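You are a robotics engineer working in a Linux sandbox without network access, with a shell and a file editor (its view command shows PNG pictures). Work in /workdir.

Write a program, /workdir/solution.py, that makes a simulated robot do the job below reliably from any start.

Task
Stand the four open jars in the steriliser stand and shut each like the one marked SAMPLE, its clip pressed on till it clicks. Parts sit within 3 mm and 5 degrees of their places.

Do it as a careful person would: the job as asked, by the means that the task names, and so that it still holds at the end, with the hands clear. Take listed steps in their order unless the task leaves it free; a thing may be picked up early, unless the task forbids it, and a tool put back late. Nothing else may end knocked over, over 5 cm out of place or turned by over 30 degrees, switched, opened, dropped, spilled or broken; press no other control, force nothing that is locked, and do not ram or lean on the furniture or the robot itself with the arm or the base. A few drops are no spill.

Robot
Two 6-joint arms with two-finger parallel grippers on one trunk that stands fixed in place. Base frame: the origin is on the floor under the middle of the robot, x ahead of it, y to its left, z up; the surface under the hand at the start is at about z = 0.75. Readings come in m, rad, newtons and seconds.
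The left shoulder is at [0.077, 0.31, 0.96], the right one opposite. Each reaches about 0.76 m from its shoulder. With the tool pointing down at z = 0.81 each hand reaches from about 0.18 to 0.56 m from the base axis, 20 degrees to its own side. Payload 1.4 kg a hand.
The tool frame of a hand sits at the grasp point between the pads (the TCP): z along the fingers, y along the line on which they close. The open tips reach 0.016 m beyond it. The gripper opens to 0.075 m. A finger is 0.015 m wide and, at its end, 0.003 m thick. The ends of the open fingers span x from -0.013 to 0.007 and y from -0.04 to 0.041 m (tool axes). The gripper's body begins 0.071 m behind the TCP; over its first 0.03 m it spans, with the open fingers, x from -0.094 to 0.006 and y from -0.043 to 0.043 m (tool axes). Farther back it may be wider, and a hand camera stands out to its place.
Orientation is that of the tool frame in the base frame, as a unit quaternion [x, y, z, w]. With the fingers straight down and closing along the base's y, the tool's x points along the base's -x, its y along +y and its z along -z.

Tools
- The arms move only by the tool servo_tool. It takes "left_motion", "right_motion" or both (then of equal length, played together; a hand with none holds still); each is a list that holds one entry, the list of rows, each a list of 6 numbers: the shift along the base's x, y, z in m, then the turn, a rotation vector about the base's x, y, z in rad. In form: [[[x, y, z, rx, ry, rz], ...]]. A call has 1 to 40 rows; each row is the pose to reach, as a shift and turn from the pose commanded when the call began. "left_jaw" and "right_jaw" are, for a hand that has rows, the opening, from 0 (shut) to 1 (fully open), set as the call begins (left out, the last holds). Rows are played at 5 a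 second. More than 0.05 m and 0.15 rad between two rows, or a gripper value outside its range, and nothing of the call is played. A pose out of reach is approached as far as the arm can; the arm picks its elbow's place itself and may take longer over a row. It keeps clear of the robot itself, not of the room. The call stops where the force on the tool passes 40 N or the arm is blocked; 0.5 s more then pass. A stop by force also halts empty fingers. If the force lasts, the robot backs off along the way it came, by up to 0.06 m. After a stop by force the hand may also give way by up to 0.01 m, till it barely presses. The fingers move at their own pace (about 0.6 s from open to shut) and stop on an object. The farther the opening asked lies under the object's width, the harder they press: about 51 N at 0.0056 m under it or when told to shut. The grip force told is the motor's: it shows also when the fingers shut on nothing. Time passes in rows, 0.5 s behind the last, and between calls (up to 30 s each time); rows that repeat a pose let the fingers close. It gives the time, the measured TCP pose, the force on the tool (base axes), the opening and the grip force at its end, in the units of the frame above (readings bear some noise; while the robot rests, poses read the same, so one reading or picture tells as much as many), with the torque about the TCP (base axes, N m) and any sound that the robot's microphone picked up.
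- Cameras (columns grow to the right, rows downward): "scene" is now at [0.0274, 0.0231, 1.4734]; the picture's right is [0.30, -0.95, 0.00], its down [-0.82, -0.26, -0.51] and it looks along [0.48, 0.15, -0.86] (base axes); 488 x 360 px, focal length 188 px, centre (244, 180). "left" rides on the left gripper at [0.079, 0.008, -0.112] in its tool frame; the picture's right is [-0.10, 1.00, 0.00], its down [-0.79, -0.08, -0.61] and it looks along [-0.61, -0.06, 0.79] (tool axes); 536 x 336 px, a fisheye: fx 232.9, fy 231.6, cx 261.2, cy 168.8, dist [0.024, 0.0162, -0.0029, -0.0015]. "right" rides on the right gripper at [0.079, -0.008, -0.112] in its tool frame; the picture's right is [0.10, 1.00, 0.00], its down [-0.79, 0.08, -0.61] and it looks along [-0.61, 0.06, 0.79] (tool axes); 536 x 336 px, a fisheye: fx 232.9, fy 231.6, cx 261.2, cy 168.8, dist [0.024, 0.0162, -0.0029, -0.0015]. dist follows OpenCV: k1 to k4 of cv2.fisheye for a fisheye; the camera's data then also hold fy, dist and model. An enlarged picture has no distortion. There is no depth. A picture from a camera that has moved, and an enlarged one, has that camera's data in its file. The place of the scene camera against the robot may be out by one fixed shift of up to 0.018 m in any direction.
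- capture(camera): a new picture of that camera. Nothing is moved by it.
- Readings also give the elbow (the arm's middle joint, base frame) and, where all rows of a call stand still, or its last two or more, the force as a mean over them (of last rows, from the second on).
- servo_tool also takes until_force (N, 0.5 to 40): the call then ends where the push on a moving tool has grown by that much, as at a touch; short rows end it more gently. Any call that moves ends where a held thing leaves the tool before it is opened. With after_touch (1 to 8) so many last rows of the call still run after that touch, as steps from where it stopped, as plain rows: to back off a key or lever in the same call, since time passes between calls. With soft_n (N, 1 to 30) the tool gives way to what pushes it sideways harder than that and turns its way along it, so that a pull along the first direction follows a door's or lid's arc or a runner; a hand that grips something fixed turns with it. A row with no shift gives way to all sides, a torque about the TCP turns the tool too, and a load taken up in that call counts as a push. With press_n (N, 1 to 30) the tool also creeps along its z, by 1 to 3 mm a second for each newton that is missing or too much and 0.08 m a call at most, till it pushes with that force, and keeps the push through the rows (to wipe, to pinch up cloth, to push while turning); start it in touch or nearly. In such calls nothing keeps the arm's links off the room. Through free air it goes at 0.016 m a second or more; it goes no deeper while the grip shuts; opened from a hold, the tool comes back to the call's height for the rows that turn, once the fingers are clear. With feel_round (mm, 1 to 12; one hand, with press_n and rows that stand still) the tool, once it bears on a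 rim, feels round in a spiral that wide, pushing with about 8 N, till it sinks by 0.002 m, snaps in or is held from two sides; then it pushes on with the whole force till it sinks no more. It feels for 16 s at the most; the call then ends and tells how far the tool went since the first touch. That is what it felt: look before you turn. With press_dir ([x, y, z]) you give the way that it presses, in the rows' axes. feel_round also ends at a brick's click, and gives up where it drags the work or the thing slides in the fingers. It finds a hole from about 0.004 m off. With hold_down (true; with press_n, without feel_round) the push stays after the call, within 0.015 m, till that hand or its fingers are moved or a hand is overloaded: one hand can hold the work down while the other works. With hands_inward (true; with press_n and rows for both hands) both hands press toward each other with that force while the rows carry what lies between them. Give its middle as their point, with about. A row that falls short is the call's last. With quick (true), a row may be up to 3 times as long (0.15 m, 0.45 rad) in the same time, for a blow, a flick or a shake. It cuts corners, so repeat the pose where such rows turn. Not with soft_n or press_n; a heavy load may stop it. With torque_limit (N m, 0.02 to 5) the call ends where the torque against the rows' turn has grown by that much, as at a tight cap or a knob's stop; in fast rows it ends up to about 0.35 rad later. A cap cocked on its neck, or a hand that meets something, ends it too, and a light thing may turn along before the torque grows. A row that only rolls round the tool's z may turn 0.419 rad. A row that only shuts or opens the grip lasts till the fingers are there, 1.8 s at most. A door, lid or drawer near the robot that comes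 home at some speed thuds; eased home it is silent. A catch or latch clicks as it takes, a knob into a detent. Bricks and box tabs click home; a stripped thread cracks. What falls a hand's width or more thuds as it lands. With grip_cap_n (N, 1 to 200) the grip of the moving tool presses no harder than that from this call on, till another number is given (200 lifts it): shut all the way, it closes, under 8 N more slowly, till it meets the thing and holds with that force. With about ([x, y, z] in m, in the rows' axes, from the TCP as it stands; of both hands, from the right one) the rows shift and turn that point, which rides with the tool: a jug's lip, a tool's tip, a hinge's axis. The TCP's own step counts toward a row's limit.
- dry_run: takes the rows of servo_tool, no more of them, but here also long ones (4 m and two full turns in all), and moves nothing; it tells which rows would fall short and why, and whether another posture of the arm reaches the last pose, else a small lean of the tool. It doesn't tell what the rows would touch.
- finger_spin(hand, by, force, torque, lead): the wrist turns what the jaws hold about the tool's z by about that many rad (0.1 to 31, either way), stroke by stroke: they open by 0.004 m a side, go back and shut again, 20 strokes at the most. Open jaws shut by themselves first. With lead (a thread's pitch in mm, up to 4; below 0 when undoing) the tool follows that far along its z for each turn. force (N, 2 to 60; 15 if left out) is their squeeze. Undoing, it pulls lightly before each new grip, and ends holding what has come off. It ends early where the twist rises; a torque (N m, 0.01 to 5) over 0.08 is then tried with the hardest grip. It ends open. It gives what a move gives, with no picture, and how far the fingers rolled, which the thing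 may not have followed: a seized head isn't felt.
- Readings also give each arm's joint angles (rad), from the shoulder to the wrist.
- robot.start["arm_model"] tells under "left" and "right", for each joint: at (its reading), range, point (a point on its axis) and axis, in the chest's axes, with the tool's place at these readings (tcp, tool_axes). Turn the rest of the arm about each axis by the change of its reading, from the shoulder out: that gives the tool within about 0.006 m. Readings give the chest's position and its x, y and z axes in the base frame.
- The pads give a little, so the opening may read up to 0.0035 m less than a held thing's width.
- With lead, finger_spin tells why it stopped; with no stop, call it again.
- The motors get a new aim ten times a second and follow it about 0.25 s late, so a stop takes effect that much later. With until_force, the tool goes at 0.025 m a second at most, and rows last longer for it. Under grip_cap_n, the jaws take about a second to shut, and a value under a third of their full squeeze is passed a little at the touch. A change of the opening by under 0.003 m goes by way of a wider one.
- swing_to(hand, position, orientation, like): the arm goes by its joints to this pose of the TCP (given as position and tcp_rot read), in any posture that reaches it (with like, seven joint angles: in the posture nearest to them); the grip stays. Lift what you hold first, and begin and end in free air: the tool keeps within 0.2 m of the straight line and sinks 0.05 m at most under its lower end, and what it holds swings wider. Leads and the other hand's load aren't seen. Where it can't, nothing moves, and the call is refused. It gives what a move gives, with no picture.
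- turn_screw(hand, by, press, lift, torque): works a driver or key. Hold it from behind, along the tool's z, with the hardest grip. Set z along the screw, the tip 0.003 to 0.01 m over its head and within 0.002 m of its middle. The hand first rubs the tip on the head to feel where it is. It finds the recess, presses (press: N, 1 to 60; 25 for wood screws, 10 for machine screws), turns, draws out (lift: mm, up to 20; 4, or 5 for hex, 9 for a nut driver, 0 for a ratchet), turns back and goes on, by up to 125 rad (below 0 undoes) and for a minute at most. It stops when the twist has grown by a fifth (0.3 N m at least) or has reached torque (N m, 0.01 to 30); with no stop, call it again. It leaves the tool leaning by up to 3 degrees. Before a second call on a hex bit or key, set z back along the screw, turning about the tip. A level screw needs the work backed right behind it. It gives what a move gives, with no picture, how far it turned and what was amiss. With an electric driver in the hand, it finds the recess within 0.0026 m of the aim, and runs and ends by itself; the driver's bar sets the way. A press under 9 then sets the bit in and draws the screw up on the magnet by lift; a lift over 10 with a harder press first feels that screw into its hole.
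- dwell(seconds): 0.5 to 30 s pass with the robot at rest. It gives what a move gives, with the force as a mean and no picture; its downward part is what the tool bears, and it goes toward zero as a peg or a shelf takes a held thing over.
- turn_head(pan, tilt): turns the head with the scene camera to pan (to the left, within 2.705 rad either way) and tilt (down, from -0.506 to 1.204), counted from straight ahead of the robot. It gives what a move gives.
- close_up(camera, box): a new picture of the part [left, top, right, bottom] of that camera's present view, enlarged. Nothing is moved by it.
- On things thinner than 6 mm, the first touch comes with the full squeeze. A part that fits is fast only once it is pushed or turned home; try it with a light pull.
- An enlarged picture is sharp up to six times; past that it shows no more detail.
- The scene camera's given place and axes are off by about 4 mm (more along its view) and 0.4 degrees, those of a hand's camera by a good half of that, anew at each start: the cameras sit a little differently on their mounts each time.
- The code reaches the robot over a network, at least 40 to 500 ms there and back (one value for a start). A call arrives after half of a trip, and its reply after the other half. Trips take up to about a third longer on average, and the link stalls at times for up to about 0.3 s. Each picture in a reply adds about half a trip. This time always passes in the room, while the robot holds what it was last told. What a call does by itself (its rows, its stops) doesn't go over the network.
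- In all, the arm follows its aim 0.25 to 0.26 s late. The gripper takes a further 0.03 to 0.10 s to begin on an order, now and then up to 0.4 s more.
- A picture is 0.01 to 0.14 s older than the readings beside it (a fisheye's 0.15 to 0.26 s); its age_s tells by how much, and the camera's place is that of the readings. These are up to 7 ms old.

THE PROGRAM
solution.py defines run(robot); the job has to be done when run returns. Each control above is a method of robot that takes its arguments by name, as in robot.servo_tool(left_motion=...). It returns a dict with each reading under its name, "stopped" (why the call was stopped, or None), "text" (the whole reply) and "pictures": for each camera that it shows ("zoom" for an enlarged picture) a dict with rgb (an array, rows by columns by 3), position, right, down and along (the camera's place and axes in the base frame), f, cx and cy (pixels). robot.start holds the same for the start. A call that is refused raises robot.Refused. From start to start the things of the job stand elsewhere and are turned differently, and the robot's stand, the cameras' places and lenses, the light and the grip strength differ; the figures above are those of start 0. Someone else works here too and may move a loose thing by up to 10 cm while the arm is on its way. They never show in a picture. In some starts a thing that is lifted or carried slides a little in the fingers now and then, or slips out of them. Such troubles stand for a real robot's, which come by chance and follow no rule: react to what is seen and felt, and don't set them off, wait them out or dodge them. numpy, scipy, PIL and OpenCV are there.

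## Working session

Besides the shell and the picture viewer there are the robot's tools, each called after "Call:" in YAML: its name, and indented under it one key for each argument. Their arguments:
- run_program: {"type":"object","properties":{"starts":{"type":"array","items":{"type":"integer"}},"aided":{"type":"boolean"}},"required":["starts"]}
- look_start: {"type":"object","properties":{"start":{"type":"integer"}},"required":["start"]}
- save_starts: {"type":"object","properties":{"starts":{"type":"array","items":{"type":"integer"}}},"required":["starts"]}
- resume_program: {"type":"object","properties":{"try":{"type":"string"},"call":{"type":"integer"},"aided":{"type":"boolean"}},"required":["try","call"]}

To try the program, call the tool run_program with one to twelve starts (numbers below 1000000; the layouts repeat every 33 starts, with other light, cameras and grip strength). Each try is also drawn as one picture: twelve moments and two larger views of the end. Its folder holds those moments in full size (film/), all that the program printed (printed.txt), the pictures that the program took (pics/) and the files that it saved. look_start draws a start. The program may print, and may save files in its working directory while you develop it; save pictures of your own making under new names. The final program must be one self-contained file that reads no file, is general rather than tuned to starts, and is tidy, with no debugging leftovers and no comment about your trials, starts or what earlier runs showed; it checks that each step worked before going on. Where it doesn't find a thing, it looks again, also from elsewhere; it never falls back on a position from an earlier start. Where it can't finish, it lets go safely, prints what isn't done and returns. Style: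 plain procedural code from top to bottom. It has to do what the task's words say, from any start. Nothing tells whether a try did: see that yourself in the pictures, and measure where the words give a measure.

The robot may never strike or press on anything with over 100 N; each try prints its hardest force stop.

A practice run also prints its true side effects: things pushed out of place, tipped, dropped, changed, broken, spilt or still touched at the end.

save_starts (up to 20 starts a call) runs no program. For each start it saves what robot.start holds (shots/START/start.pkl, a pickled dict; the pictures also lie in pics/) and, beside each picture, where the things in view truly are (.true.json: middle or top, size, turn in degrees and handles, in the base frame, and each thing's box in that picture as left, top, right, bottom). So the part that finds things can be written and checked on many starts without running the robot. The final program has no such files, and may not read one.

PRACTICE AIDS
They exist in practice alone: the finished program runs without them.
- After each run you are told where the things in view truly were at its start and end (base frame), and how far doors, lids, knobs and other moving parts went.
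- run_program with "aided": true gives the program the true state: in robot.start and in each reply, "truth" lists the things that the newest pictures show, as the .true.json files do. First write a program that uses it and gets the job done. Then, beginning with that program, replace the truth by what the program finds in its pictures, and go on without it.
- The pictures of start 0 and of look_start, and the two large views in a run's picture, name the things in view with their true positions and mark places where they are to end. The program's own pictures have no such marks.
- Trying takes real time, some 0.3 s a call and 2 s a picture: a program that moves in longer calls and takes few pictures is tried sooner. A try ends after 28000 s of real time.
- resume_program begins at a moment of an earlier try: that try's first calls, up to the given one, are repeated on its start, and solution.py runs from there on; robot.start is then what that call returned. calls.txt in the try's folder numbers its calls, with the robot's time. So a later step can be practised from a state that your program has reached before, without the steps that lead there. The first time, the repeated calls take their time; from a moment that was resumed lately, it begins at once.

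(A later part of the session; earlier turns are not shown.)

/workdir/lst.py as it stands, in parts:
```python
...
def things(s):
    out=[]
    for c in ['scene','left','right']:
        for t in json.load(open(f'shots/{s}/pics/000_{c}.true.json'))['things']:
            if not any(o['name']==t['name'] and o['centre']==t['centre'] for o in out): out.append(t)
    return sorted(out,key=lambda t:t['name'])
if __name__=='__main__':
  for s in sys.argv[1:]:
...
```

View /workdir/pics/plan1.png

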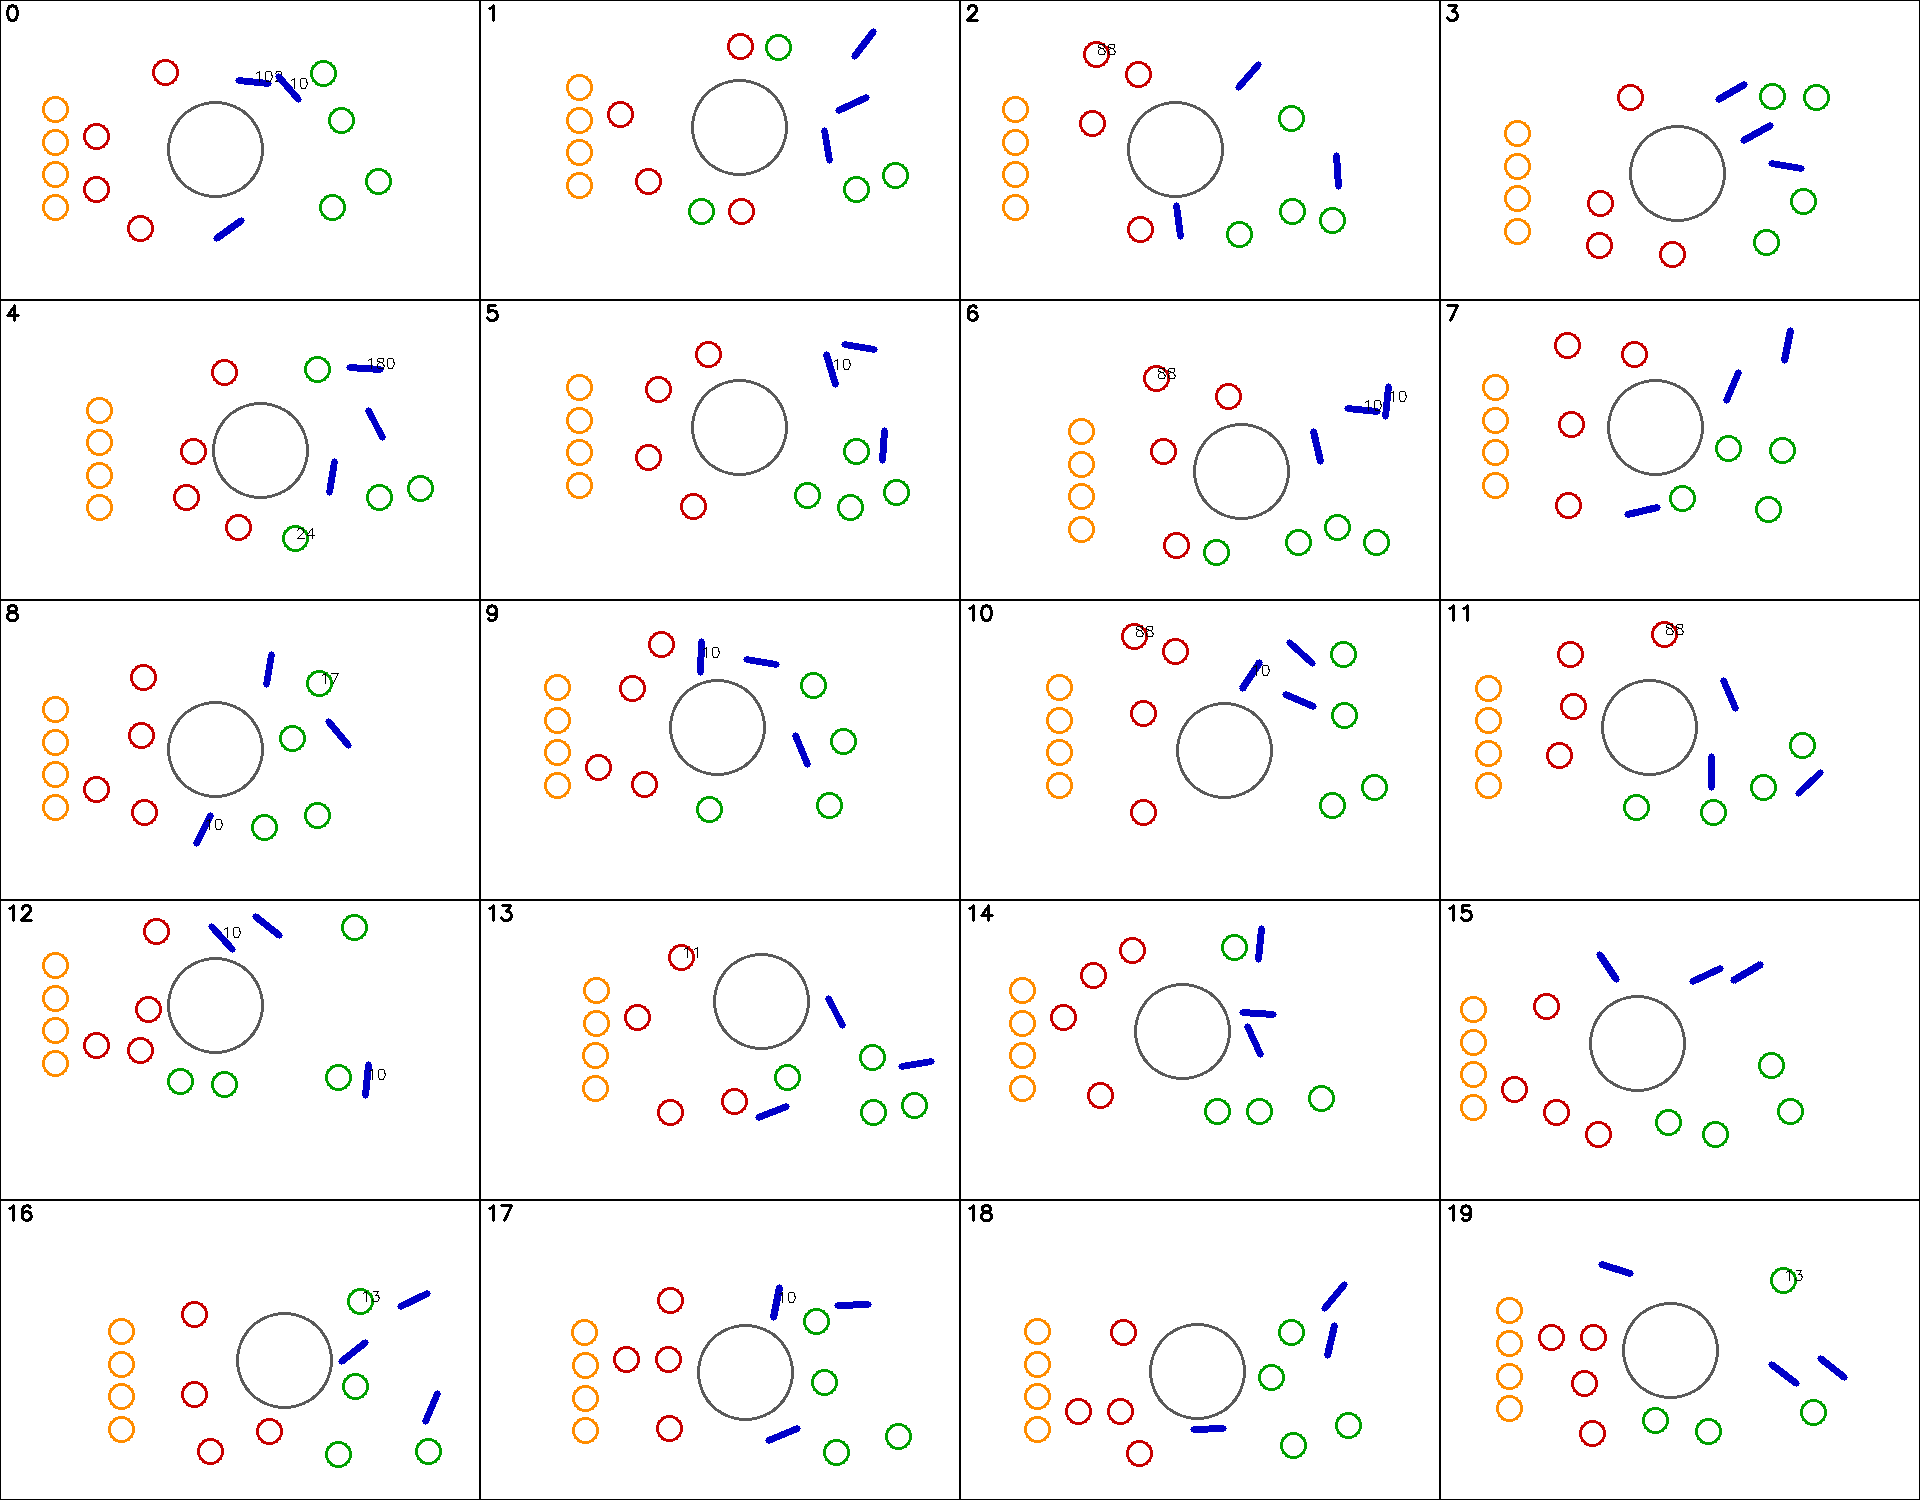

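```bash
cd /workdir; cat > solution.py <<'E'
import numpy as np
def run(robot):
    for box in ([140,110,260,200],[220,120,340,210],[220,170,340,260],[140,160,260,250],[215,140,275,200]):
        r=robot.close_up(camera='scene',box=box)
        p=r['pictures']['zoom']
        print({k:(v if k!='rgb' else v.shape) for k,v in p.items()})
    print(r['text'])
    print(r.keys())
    r=robot.close_up(camera='right',box=[190,140,310,240])
    p=r['pictures']['zoom']
    print({k:(v if k!='rgb' else v.shape) for k,v in p.items()})
    r=robot.close_up(camera='right',box=[430,50,520,130])
    r=robot.close_up(camera='left',box=[220,70,360,220])
    print(r.get('truth'))
E
```

```text
(no output)
```

Call:
run_program:
  starts: [0]
  aided: true

```text
start 0: the program ran to its end; ended at 5 s after 8 calls; force stops 0; side effects: none; picture: runs/004_start0/film.png
truly, at the start (base frame, m): steriliser stand middle [0.46, 0.16, 0.783], turned -90.0 degrees; ratatouille jar middle [0.28, 0.33, 0.799], turned 123.0 degrees; orange rubber ring middle [0.329, 0.525, 0.777], turned 90.0 degrees; glass jar lid middle [0.633, -0.086, 0.757], turned 78.0 degrees; ratatouille jar middle [0.37, 0.43, 0.799], turned -25.0 degrees; orange rubber ring middle [0.403, 0.525, 0.777], turned 105.0 degrees; glass jar lid middle [0.388, -0.21, 0.769], turned -55.0 degrees; ratatouille jar middle [0.635, 0.275, 0.787], turned 169.0 degrees; orange rubber ring middle [0.477, 0.525, 0.777], turned 120.0 degrees; glass jar lid middle [0.329, -0.105, 0.769], turned 2.0 degrees; ratatouille jar middle [0.49, 0.43, 0.799], turned 105.0 degrees; orange rubber ring middle [0.551, 0.525, 0.777], turned 135.0 degrees; glass jar lid middle [0.527, -0.125, 0.769], turned 60.0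 degrees; steel spring clip middle [0.279, 0.129, 0.783], turned -55.0 degrees; steel spring clip middle [0.614, 0.074, 0.763], turned -95.0 degrees; steel spring clip middle [0.6, -0.006, 0.777], turned 41.0 degrees
truly, at the end (base frame, m): steriliser stand middle [0.46, 0.16, 0.783], turned -90.0 degrees; ratatouille jar middle [0.28, 0.33, 0.799], turned 123.0 degrees; orange rubber ring middle [0.329, 0.525, 0.777], turned 90.0 degrees; glass jar lid middle [0.633, -0.086, 0.757], turned 78.0 degrees; ratatouille jar middle [0.37, 0.43, 0.799], turned -25.0 degrees; orange rubber ring middle [0.403, 0.525, 0.777], turned 105.0 degrees; glass jar lid middle [0.388, -0.21, 0.769], turned -55.0 degrees; ratatouille jar middle [0.635, 0.275, 0.787], turned 169.0 degrees; orange rubber ring middle [0.477, 0.525, 0.777], turned 120.0 degrees; glass jar lid middle [0.329, -0.105, 0.769], turned 2.0 degrees; ratatouille jar middle [0.49, 0.43, 0.799], turned 105.0 degrees; orange rubber ring middle [0.551, 0.525, 0.777], turned 135.0 degrees; glass jar lid middle [0.527, -0.125, 0.769], turned 60.0 degrees; steel spring clip middle [0.279, 0.129, 0.783], turned -55.0 degrees; steel spring clip middle [0.614, 0.074, 0.763], turned -95.0 degrees; steel spring clip middle [0.6, -0.006, 0.777], turned 41.0 degrees
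66, 0.621 ]), 'along': array([ 0.6185,  0.0574, -0.7836]), 'f': 986.9, 'cx': 320.0, 'cy': 170.2, 'age_s': 0.187, 'rgb': (536, 536, 3)}
[{'name': 'steriliser stand', 'centre': [0.46, 0.16, 0.783], 'size': [0.216, 0.216, 0.043], 'yaw': -90.0, 'tilt': 0, 'foot_top_z': [0.762, 0.805]}, {'name': 'ratatouille jar', 'centre': [0.28, 0.33, 0.799], 'size': [0.058, 0.058, 0.074], 'yaw': 123.0, 'tilt': 0, 'foot_top_z': [0.762, 0.836]}, {'name': 'orange rubber ring', 'centre': [0.329, 0.525, 0.777], 'size': [0.058, 0.057, 0.003], 'yaw': 90.0, 'tilt': 0, 'foot_top_z': [0.776, 0.779]}, {'name': 'glass jar lid', 'centre': [0.633, -0.086, 0.757], 'size': [0.058, 0.058, 0.015], 'yaw': 78.0, 'tilt': 0, 'foot_top_z': [0.75, 0.765]}, {'name': 'ratatouille jar', 'centre': [0.37, 0.43, 0.799], 'size': [0.058, 0.058, 0.074], 'yaw': -25.0, 'tilt': 0, 'foot_top_z': [0.762, 0.836]}, {'name': 'orange rubber ring', 'centre': [0.403, 0.525, 0.777], 'size': [0.058, 0.057, 0.003], 'yaw': 105.0, 'tilt': 0, 'foot_top_z': [0.776, 0.779]}, {'name': 'glass jar lid', 'centre': [0.388, -0.21, 0.769], 'size': [0.058, 0.058, 0.015], 'yaw': -55.0, 'tilt': 0, 'foot_top_z': [0.762, 0.777]}, {'name': 'ratatouille jar', 'centre': [0.635, 0.275, 0.787], 'size': [0.058, 0.058, 0.074], 'yaw': 169.0, 'tilt': 0, 'foot_top_z': [0.75, 0.824]}, {'name': 'orange rubber ring', 'centre': [0.477, 0.525, 0.777], 'size': [0.058, 0.057, 0.003], 'yaw': 120.0, 'tilt': 0, 'foot_top_z': [0.776, 0.779]}, {'name': 'glass jar lid', 'centre': [0.329, -0.105, 0.769], 'size': [0.058, 0.058, 0.015], 'yaw': 2.0, 'tilt': 0, 'foot_top_z': [0.762, 0.777]}, {'name': 'ratatouille jar', 'centre': [0.49, 0.43, 0.799], 'size': [0.058, 0.058, 0.074], 'yaw': 105.0, 'tilt': 0, 'foot_top_z': [0.762, 0.836]}, {'name': 'orange rubber ring', 'centre': [0.551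, 0.525, 0.777], 'size': [0.058, 0.057, 0.003], 'yaw': 135.0, 'tilt': 0, 'foot_top_z': [0.776, 0.779]}, {'name': 'glass jar lid', 'centre': [0.527, -0.125, 0.769], 'size': [0.058, 0.058, 0.015], 'yaw': 60.0, 'tilt': 0, 'foot_top_z': [0.762, 0.777]}, {'name': 'steel spring clip', 'centre': [0.279, 0.129, 0.783], 'size': [0.07, 0.016, 0.042], 'yaw': -55.0, 'tilt': 0, 'foot_top_z': [0.762, 0.804]}, {'name': 'steel spring clip', 'centre': [0.614, 0.074, 0.763], 'size': [0.07, 0.016, 0.042], 'yaw': -95.0, 'tilt': 102, 'foot_top_z': [0.747, 0.779]}, {'name': 'steel spring clip', 'centre': [0.6, -0.006, 0.777], 'size': [0.07, 0.016, 0.042], 'yaw': 41.0, 'tilt': 10, 'foot_top_z': [0.75, 0.804]}]
```

```bash
cd /workdir; ls -R runs/004_start0; cat runs/004_start0/calls.txt; head -c 3000 runs/004_start0/printed.txt
```

```text
runs/004_start0:
calls.txt
film
film.png
pics
printed.txt
solution.py

runs/004_start0/film:
00_0s.png
01_0s.png
02_0s.png
03_0s.png
04_0s.png
05_0s.png
06_5s.png
07_5s.png
08_5s.png
09_5s.png
10_5s.png
11_5s.png

runs/004_start0/pics:
000_left.json
000_left.png
000_right.json
000_right.png
000_scene.json
000_scene.png
001_zoom.json
001_zoom.png
002_zoom.json
002_zoom.png
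003_zoom.json
003_zoom.png
004_zoom.json
004_zoom.png
005_zoom.json
005_zoom.png
006_zoom.json
006_zoom.png
007_zoom.json
007_zoom.png
008_zoom.json
008_zoom.png
1 0.2 s close_up
2 0.9 s close_up
3 1.6 s close_up
4 2.2 s close_up
5 2.8 s close_up
6 3.5 s close_up
7 4.1 s close_up
8 4.8 s close_up
{'position': array([0.0274, 0.0231, 1.4734]), 'right': array([ 0.3001, -0.9539,  0.    ]), 'down': array([-0.8225, -0.2587, -0.5066]), 'along': array([ 0.4832,  0.152 , -0.8622]), 'f': 752.0, 'cx': 420.0, 'cy': 280.0, 'age_s': 0.016, 'rgb': (360, 488, 3)}
{'position': array([0.0274, 0.0231, 1.4734]), 'right': array([ 0.3001, -0.9539,  0.    ]), 'down': array([-0.8225, -0.2587, -0.5066]), 'along': array([ 0.4832,  0.152 , -0.8622]), 'f': 752.0, 'cx': 100.0, 'cy': 240.0, 'age_s': 0.03, 'rgb': (360, 488, 3)}
{'position': array([0.0274, 0.0231, 1.4734]), 'right': array([ 0.3001, -0.9539,  0.    ]), 'down': array([-0.8225, -0.2587, -0.5066]), 'along': array([ 0.4832,  0.152 , -0.8622]), 'f': 752.0, 'cx': 100.0, 'cy': 40.0, 'age_s': 0.021, 'rgb': (360, 488, 3)}
{'position': array([0.0274, 0.0231, 1.4734]), 'right': array([ 0.3001, -0.9539,  0.    ]), 'down': array([-0.8225, -0.2587, -0.5066]), 'along': array([ 0.4832,  0.152 , -0.8622]), 'f': 752.0, 'cx': 420.0, 'cy': 80.0, 'age_s': 0.025, 'rgb': (360, 488, 3)}
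{'position': array([0.0274, 0.0231, 1.4734]), 'right': array([ 0.3001, -0.9539,  0.    ]), 'down': array([-0.8225, -0.2587, -0.5066]), 'along': array([ 0.4832,  0.152 , -0.8622]), 'f': 1128.0, 'cx': 238.0, 'cy': 240.0, 'age_s': 0.039, 'rgb': (360, 488, 3)}
6.00 times; it has an f, cx and cy of its own
dict_keys(['stopped', 'text', '6.00 times; it has an f, cx and cy of its own', 'truth', 'pictures'])
{'position': array([ 0.2615, -0.2079,  1.0893]), 'right': array([-0.1114,  0.9936, -0.0152]), 'down': array([0.7778, 0.0966, 0.621 ]), 'along': array([ 0.6185,  0.0574, -0.7836]), 'f': 986.9, 'cx': 320.0, 'cy': 170.2, 'age_s': 0.187, 'rgb': (536, 536, 3)}
[{'name': 'steriliser stand', 'centre': [0.46, 0.16, 0.783], 'size': [0.216, 0.216, 0.043], 'yaw': -90.0, 'tilt': 0, 'foot_top_z': [0.762, 0.805]}, {'name': 'ratatouille jar', 'centre': [0.28, 0.33, 0.799], 'size': [0.058, 0.058, 0.074], 'yaw': 123.0, 'tilt': 0, 'foot_top_z': [0.762, 0.836]}, {'name': 'orange rubber ring', 'centre': [0.329, 0.525, 0.777], 'size': [0.058, 0.057, 0.003], 'yaw': 90.0, 'tilt': 0, 'foot_top_z': [0.776, 0.779]}, {'name': 'glass jar lid', 'centre': [0.633, -0.086, 0.757], 'size': [0.058, 0.058, 0.015], 'yaw': 78.0, 'tilt': 0, 'foot_top_z': [0.75, 0.765]}, {'name': 'ratatouille jar', 'centre': [0.37, 0.43, 0.799], 'size': [0.058, 0.058, 0.074], 'yaw': -25.0, 'tilt': 0, 'foot_top_z': [0.762, 0.836]}, {'name': 'orange rubber ring', 'centre': [0.403, 0.525, 0.777], 'size': [0.058, 0.057, 0.003], 'yaw': 105.0, 'tilt': 0, 'foot_top_z': [0.776, 0.779]}, {'name': 'glass jar lid', 'centre': [0.388, -0.21, 0.769], 'size': [0.058, 0.058, 0.015], 'yaw': -55.0, 'tilt': 0, 'foot_top_z': [0.762, 0.777]}, {'name': 'ratatouille jar', 'centre': [0.635, 0.275, 0.787], 'size': [0.058, 0.058, 0.074], 'yaw': 169.0, 'tilt':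 0, 'foot_top_z': [0.75, 0.824]}, {'name': 'orange rubber ring', 'centre': [0.477, 0.525, 0.777], 'size': [0.058, 0.057, 0.003], 'yaw': 120.0, 'tilt': 0, 'foot_top_z': [0.776
```

View /workdir/runs/004_start0/film.png

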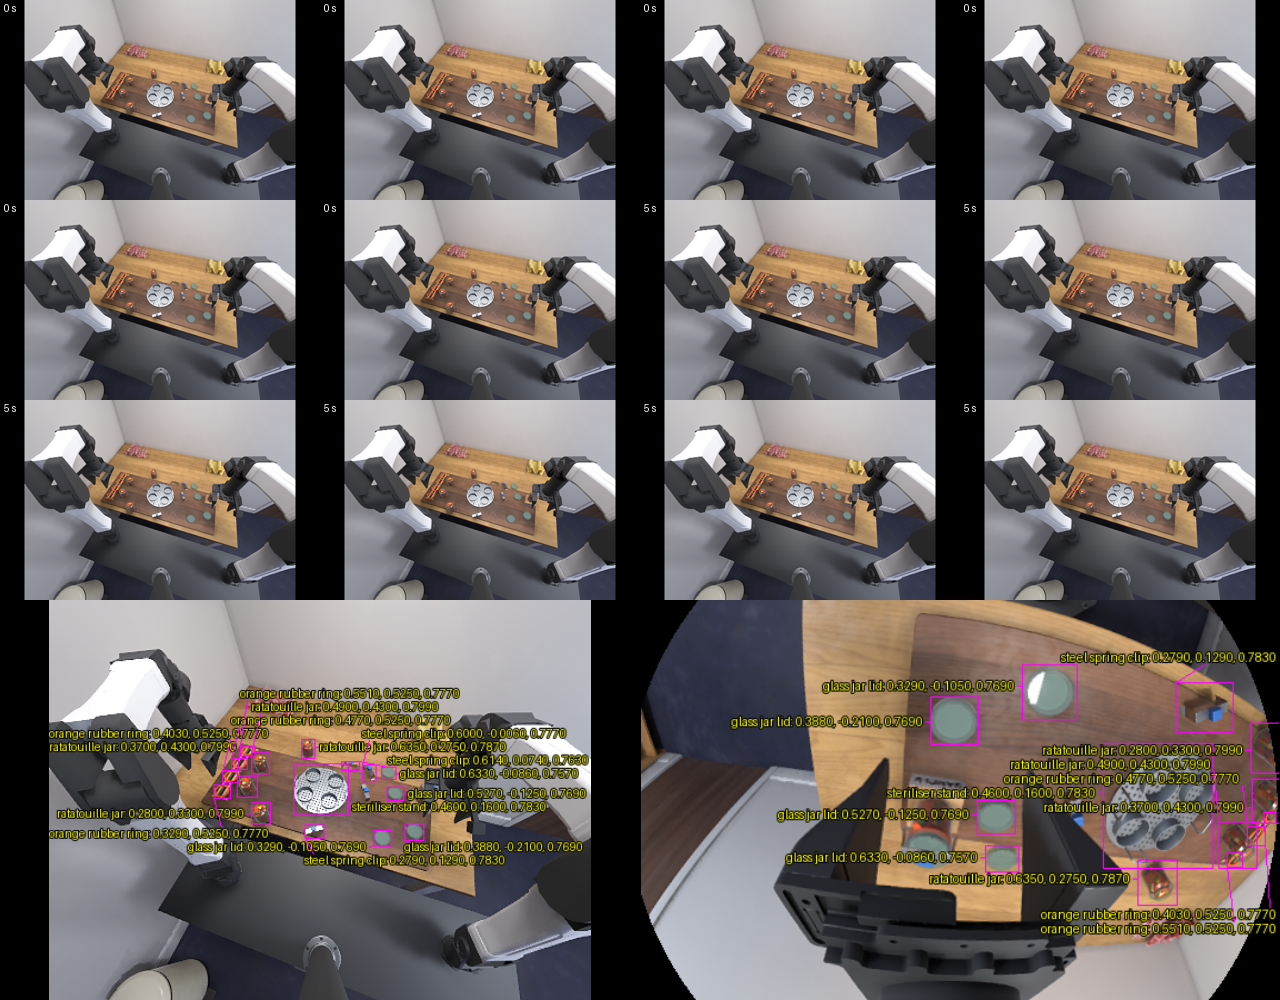

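```bash
cd /workdir; cat > mont.py <<'E'
import sys, cv2, numpy as np
def montage(files,out,cols=3,scale=1.0,labels=None):
    ims=[cv2.imread(f) if isinstance(f,str) else f for f in files]
    ims=[cv2.resize(i,None,fx=scale,fy=scale,interpolation=cv2.INTER_CUBIC if scale>1 else cv2.INTER_AREA) for i in ims]
    h=max(i.shape[0] for i in ims);w=max(i.shape[1] for i in ims)
    rows=(len(ims)+cols-1)//cols
    M=np.zeros((h*rows,w*cols,3),np.uint8)
    for k,i in enumerate(ims):
        y,x=k//cols*h,k%cols*w
        M[y:y+i.shape[0],x:x+i.shape[1]]=i
        lab=labels[k] if labels else (files[k].split('/')[-1][:-4] if isinstance(files[k],str) else str(k))
        cv2.putText(M,lab,(x+3,y+14),0,.45,(0,255,255),1)
    cv2.imwrite(out,M)
if __name__=='__main__':
    montage(sys.argv[4:],sys.argv[1],int(sys.argv[2]),float(sys.argv[3]))
E
python3 mont.py pics/m.png 3 1.2 runs/004_start0/pics/00[1-8]_zoom.png
```

```text
(no output)
```

View /workdir/pics/m.png

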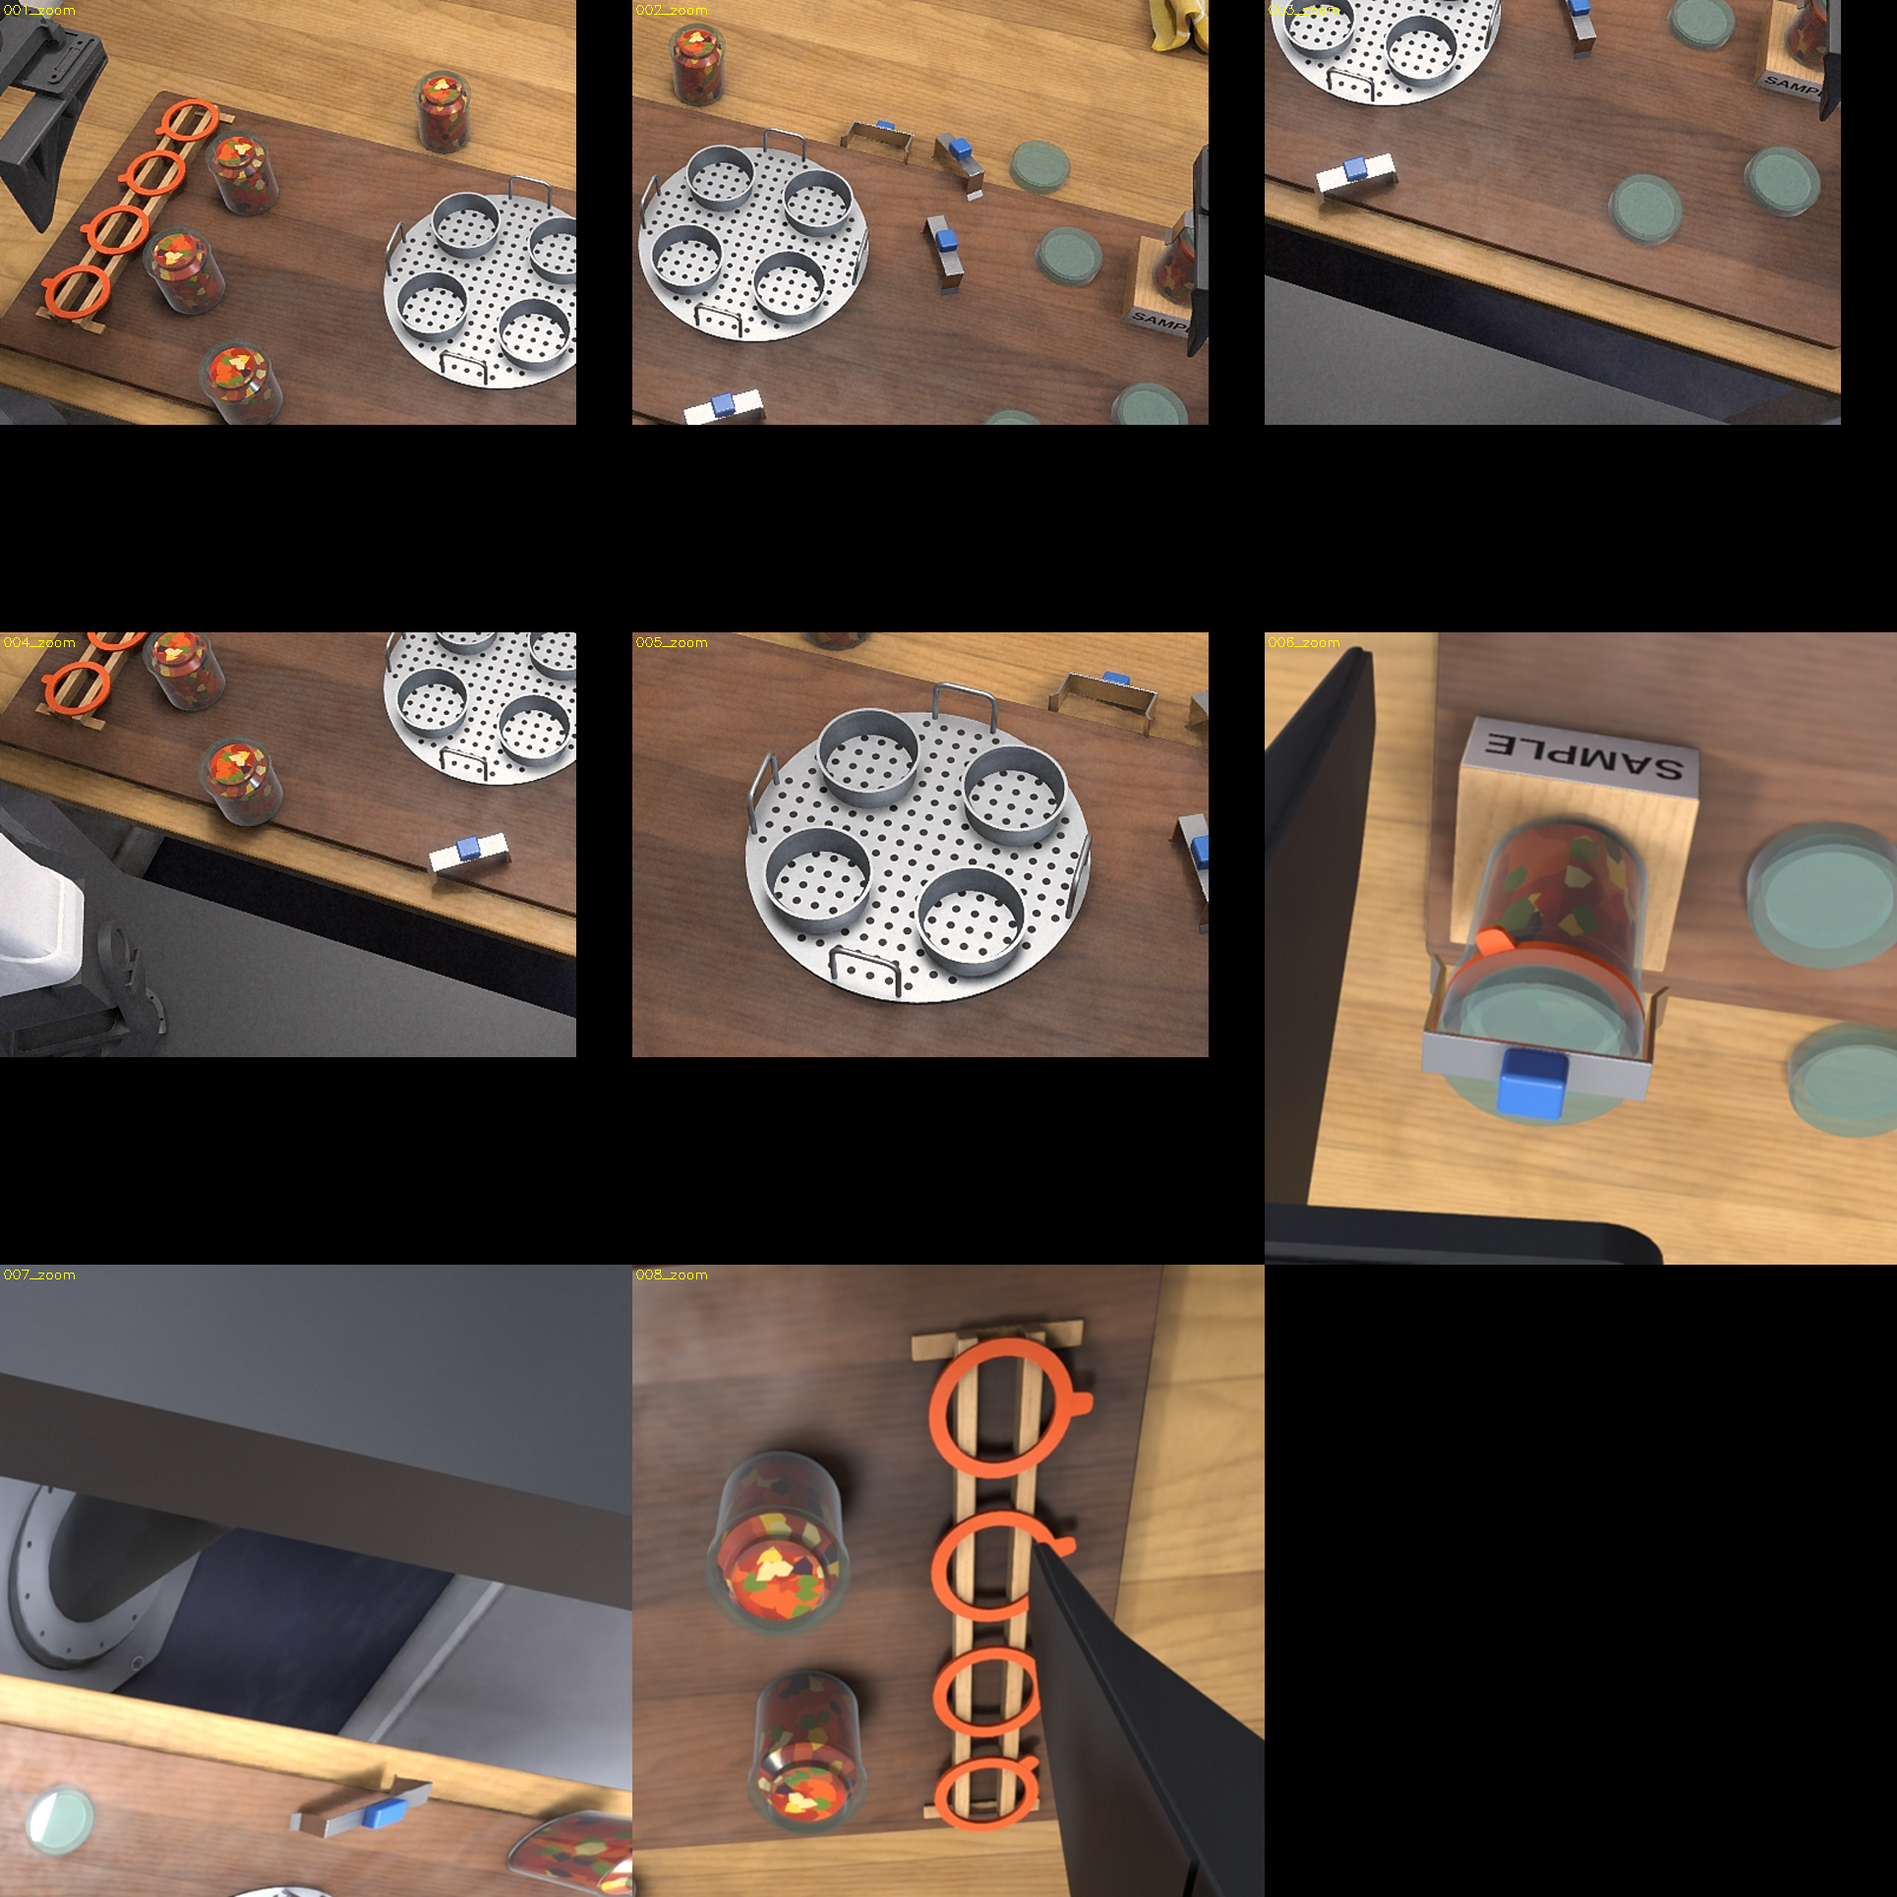

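```bash
cd /workdir; cat > k0.py <<'E'
import pickle, numpy as np
from scipy.spatial.transform import Rotation as Rot
np.set_printoptions(precision=4,suppress=True,linewidth=150)
def chain(m,q):
    R=np.eye(3);t=np.zeros(3);pts=[];axs=[]
    for i in range(7):
        a=np.array(m['axis'][i]);p=np.array(m['point'][i])
        pts.append(R@p+t);axs.append(R@a)
        if np.linalg.norm(a)<.5: continue
        Ri=Rot.from_rotvec(a/np.linalg.norm(a)*(q[i]-m['at'][i])).as_matrix()
        t=t+R@(p-Ri@p);R=R@Ri
    return pts,axs,R@np.array(m['tcp'])+t,R@np.array(m['tool_axes']).T
for s in (0,5,13):
  S=pickle.load(open(f'shots/{s}/start.pkl','rb'))
  for h in ('left','right'):
    m=S['arm_model'][h]
    q=[0,0,0,np.pi/2,np.pi/2,np.pi/2,0]
    pts,axs,tcp,R=chain(m,q)
    print(s,h,S['chest position'])
    if s==0:
        for p,a in zip(pts,axs): print(p,a)
    print(tcp,R.ravel())
for s in range(33):
  S=pickle.load(open(f'shots/{s}/start.pkl','rb'))
  from lst import things
  print(s,S['chest position'],S['head pan, tilt'],S['left_position'],S['right_position'],S['pictures']['scene']['position'],S['pictures']['scene']['f'],S['pictures']['left']['f'],S['pictures']['right']['f'],min(t['foot_top_z'][0] for t in things(s) if 'stand' in t['name']))
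E
python3 k0.py
```

```text
0 left [-0.0002, 0.0001, 0.96]
[ 0.06    0.3    -0.0409] [ 0.  0. -1.]
[0.08 0.3  0.  ] [0.0001 1.     0.    ]
[0.08 0.3  0.  ] [0. 0. 0.]
[0.0801 0.3    0.264 ] [0.0001 1.     0.    ]
[0.325  0.2999 0.324 ] [0.0001 1.     0.    ]
[0.3646 0.3    0.25  ] [ 1.     -0.0001 -0.0001]
[0.325  0.3    0.2147] [0. 0. 1.]
[0.281  0.3    0.0837] [-1.      0.0001 -0.      0.0001  1.     -0.      0.0001  0.     -1.    ]
0 right [-0.0002, 0.0001, 0.96]
[ 0.06   -0.3    -0.0409] [0. 0. 1.]
[ 0.08 -0.3   0.  ] [-0.  1.  0.]
[ 0.08 -0.3   0.  ] [0. 0. 0.]
[ 0.08  -0.3    0.264] [-0.  1.  0.]
[ 0.325  -0.2999  0.324 ] [-0.  1.  0.]
[ 0.3644 -0.3     0.2501] [-1. -0. -0.]
[ 0.325  -0.3     0.2147] [ 0.0001 -0.0001 -1.    ]
[ 0.281  -0.3001  0.0837] [-1.      0.      0.0001  0.      1.     -0.0001 -0.0001 -0.0001 -1.    ]
5 left [-0.0001, 0.0, 0.9599]
[0.281  0.3    0.0837] [-1.     -0.     -0.     -0.0001  1.     -0.     -0.     -0.0001 -1.    ]
5 right [-0.0001, 0.0, 0.9599]
[ 0.281  -0.3     0.0838] [-1.     -0.0001  0.      0.      1.     -0.     -0.     -0.     -1.    ]
13 left [-0.0001, 0.0002, 0.9599]
[0.281  0.3    0.0837] [-1.      0.0001 -0.      0.      1.      0.0001 -0.      0.     -1.    ]
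13 right [-0.0001, 0.0002, 0.9599]
[ 0.281  -0.3     0.0837] [-1.     -0.      0.0001 -0.      1.     -0.0001 -0.0001 -0.0001 -1.    ]
0 [-0.0002, 0.0001, 0.96] [0.305, 1.04] [0.2708, 0.4493, 1.0131] [0.3433, -0.2005, 0.9775] [0.0274 0.0231 1.4734] 188.0 232.9 232.9 0.762
1 [-0.0001, -0.0, 0.96] [0.042, 1.016] [0.2804, 0.4361, 1.0028] [0.2932, -0.1579, 0.9771] [0.0327 0.0034 1.4754] 218.6 232.9 232.9 0.762
2 [0.0001, 0.0, 0.9598] [0.276, 1.075] [0.2564, 0.4711, 0.9745] [0.3201, -0.0973, 0.9768] [0.0252 0.0202 1.4708] 192.9 232.9 232.9 0.762
3 [-0.0001, -0.0, 0.9599] [0.265, 1.08] [0.276, 0.4374, 0.9741] [0.3001, -0.1487, 0.9774] [0.0249 0.0192 1.4703] 200.6 232.9 232.9 0.762
4 [-0.0001, 0.0001, 0.9599] [0.105, 1.052] [0.2893, 0.4158, 0.9746] [0.2878, -0.1654, 1.0146] [0.0294 0.0079 1.4725] 196.0 232.9 232.9 0.762
5 [-0.0001, 0.0, 0.9599] [0.087, 1.023] [0.2979, 0.3933, 0.9778] [0.3178, -0.2354, 0.9775] [0.032  0.0067 1.4748] 205.9 232.9 232.9 0.762
6 [0.0001, -0.0, 0.9601] [0.035, 1.082] [0.2987, 0.3971, 0.9744] [0.3103, -0.2936, 0.9762] [0.0274 0.0026 1.4703] 242.8 232.9 232.9 0.762
7 [-0.0, 0.0002, 0.9599] [0.349, 1.045] [0.2624, 0.4679, 0.9727] [0.3189, -0.0981, 0.9781] [0.0258 0.0262 1.473 ] 250.2 232.9 232.9 0.762
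8 [0.0002, 0.0003, 0.9599] [0.382, 0.929] [0.2575, 0.4678, 1.0125] [0.3108, -0.1168, 0.9779] [0.0333 0.0319 1.4825] 212.0 232.9 232.9 0.762
9 [-0.0001, -0.0, 0.9599] [0.229, 1.021] [0.2587, 0.4682, 0.9737] [0.2581, -0.091, 1.0233] [0.0303 0.0177 1.4748] 207.4 232.9 232.9 0.762
10 [0.0, -0.0001, 0.96] [0.124, 1.031] [0.2914, 0.4102, 0.9756] [0.2985, -0.2575, 0.9779] [0.031  0.0095 1.4741] 214.2 232.9 232.9 0.762
11 [0.0, -0.0001, 0.96] [0.262, 0.967] [0.2529, 0.4708, 1.0187] [0.2465, -0.1006, 1.0113] [0.0339 0.0214 1.4793] 245.9 232.9 232.9 0.762
12 [-0.0001, 0.0001, 0.96] [0.305, 0.983] [0.2349, 0.4912, 0.9993] [0.2682, -0.0518, 1.0114] [0.0316 0.0244 1.4779] 240.7 232.9 232.9 0.762
13 [-0.0001, 0.0002, 0.9599] [-0.068, 0.962] [0.3006, 0.3951, 1.0003] [0.3203, -0.2316, 0.9773] [ 0.0368 -0.0056  1.4797] 249.8 232.9 232.9 0.762
14 [-0.0001, -0.0, 0.9599] [0.227, 1.019] [0.2554, 0.4725, 1.0225] [0.2475, -0.11, 1.0284] [0.0304 0.0177 1.475 ] 197.7 232.9 232.9 0.762
15 [0.0, -0.0002, 0.9599] [0.351, 1.051] [0.2255, 0.4991, 0.9741] [0.2682, -0.0284, 0.9794] [0.0253 0.0261 1.4726] 233.5 232.9 232.9 0.762
16 [0.0001, 0.0, 0.96] [0.099, 1.122] [0.3038, 0.3795, 0.9774] [0.2705, -0.2919, 1.0241] [0.0235 0.007  1.4673] 244.4 232.9 232.9 0.762
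17 [0.0002, 0.0002, 0.9599] [0.072, 1.093] [0.297, 0.3984, 1.0] [0.3177, -0.2362, 0.977] [0.0262 0.0052 1.4695] 201.1 232.9 232.9 0.762
18 [0.0, -0.0001, 0.9598] [0.302, 1.112] [0.2849, 0.4253, 0.9744] [0.2769, -0.1855, 1.0235] [0.0216 0.0211 1.4682] 210.7 232.9 232.9 0.762
19 [-0.0002, -0.0002, 0.9599] [0.236, 1.045] [0.2404, 0.4862, 0.9738] [0.2659, -0.0489, 0.9779] [0.0283 0.0179 1.473 ] 184.4 232.9 232.9 0.762
20 [0.0, 0.0001, 0.9599] [0.021, 1.011] [0.2872, 0.4126, 0.9734] [0.3181, -0.2367, 0.9778] [0.0332 0.0017 1.4758] 196.7 232.9 232.9 0.762
21 [0.0001, 0.0, 0.96] [0.133, 1.117] [0.2873, 0.4219, 0.9953] [0.31, -0.245, 0.9777] [0.0238 0.0094 1.4678] 210.0 232.9 232.9 0.762
22 [-0.0, -0.0001, 0.9601] [0.028, 1.056] [0.2686, 0.447, 0.9715] [0.2989, -0.1471, 0.9763] [0.0295 0.0021 1.4722] 239.8 232.9 232.9 0.762
23 [0.0, -0.0002, 0.96] [0.065, 1.101] [0.3001, 0.39, 0.9954] [0.3196, -0.2352, 0.9765] [0.0256 0.0046 1.4688] 229.6 232.9 232.9 0.762
24 [-0.0001, 0.0001, 0.9599] [0.119, 1.051] [0.289, 0.4123, 0.974] [0.3214, -0.2309, 0.9771] [0.0295 0.009  1.4727] 238.5 232.9 232.9 0.762
25 [0.0001, -0.0001, 0.96] [0.604, 1.058] [0.2386, 0.4935, 0.9736] [0.2636, -0.0594, 0.9775] [0.016  0.0429 1.4721] 224.4 232.9 232.9 0.762
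26 [0.0, -0.0002, 0.96] [0.229, 1.028] [0.2687, 0.4535, 1.0174] [0.3078, -0.123, 0.9773] [0.0298 0.0176 1.4743] 233.2 232.9 232.9 0.762
27 [0.0001, 0.0001, 0.96] [0.215, 1.065] [0.2693, 0.4539, 0.9738] [0.3118, -0.1206, 0.977] [0.027  0.016  1.4715] 241.4 232.9 232.9 0.762
28 [0.0001, -0.0001, 0.96] [0.257, 1.105] [0.2978, 0.1474, 0.9769] [0.3138, -0.111, 0.9779] [0.0231 0.018  1.4686] 200.4 232.9 232.9 0.762
29 [0.0002, 0.0002, 0.96] [0.045, 1.051] [0.278, 0.4406, 0.9737] [0.298, -0.1482, 0.9773] [0.03   0.0034 1.4727] 197.4 232.9 232.9 0.762
30 [0.0001, -0.0, 0.9602] [0.492, 1.115] [0.2441, 0.4773, 0.9722] [0.3158, -0.1026, 0.9775] [0.0162 0.0333 1.4679] 189.9 232.9 232.9 0.762
31 [0.0004, -0.0001, 0.9598] [0.087, 1.063] [0.2977, 0.3973, 0.9725] [0.3272, -0.3154, 0.9763] [0.0287 0.0066 1.4718] 208.4 232.9 232.9 0.762
32 [-0.0001, 0.0, 0.9598] [0.421, 1.136] [0.2565, 0.4658, 0.9749] [0.2617, -0.0901, 0.9972] [0.0166 0.028  1.4664] 223.9 232.9 232.9 0.762
```

```bash
cd /workdir; cat > solution.py <<'E'
import numpy as np, time
from scipy.spatial.transform import Rotation as Rot
np.set_printoptions(precision=4,suppress=True,linewidth=150)
R0=np.diag([-1.,1,-1])
def run(robot):
    t=time.time()
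    p=np.array([0.30,0.33,0.95])
    r=robot.swing_to(hand='left',position=list(p),orientation=[0,1,0,0])
    print(r['text']); print(list(r.keys()), list(r['pictures'].keys()))
    def show(r,p):
        R=Rot.from_quat(r['left_tcp_rot']).as_matrix()
        print(r['time_s'],p,np.array(r['left_position'])-p,np.degrees(Rot.from_matrix(R@R0.T).as_rotvec()),r['left_contact_force'],r['stopped'],list(r['pictures']),round(time.time()-t,1))
    show(r,p)
    first=True
    for d in [(0.05,0,0),(0.05,0,0),(0.002,0,0),(0.002,0,0),(-0.002,0,0),(-0.002,0,0),(-0.002,0,0),(-0.002,0,0),(-0.002,0,0),(0,0.002,0),(0,0.002,0),(0,0.002,0),(0,0.002,0),(0,-0.002,0),(0,-0.002,0),(0,-0.002,0),(0,-0.002,0),(0,0,-0.002),(0,0,-0.002),(0,0,-0.002),(0,0,-0.002),(0,0,0.002),(0,0,0.002),(0,0,0.002),(0,0,0.002),(0,0,0),(0,0,0),(0,0,-0.03),(0,0,0.03),(0,-0.04,0),(0,0.04,0),(0.05,0,0),(0.05,0,0)]:
        r=robot.servo_tool(left_motion=[[list(d)+[0,0,0]]])
        p=p+d
        if first: print(r['text']);first=False
        show(r,p)
    r=robot.dry_run(left_motion=[[[0.2,0,0,0,0,0]]]); print(r['text'])
    r=robot.dwell(seconds=1); print(r['text'])
    r=robot.capture(camera='left'); print(r['text'])
    r=robot.turn_head(pan=0.2,tilt=1.0); print(r['text'],list(r['pictures']))
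    print([a for a in dir(robot) if not a.startswith('_')])
E
```

```text
(no output)
```

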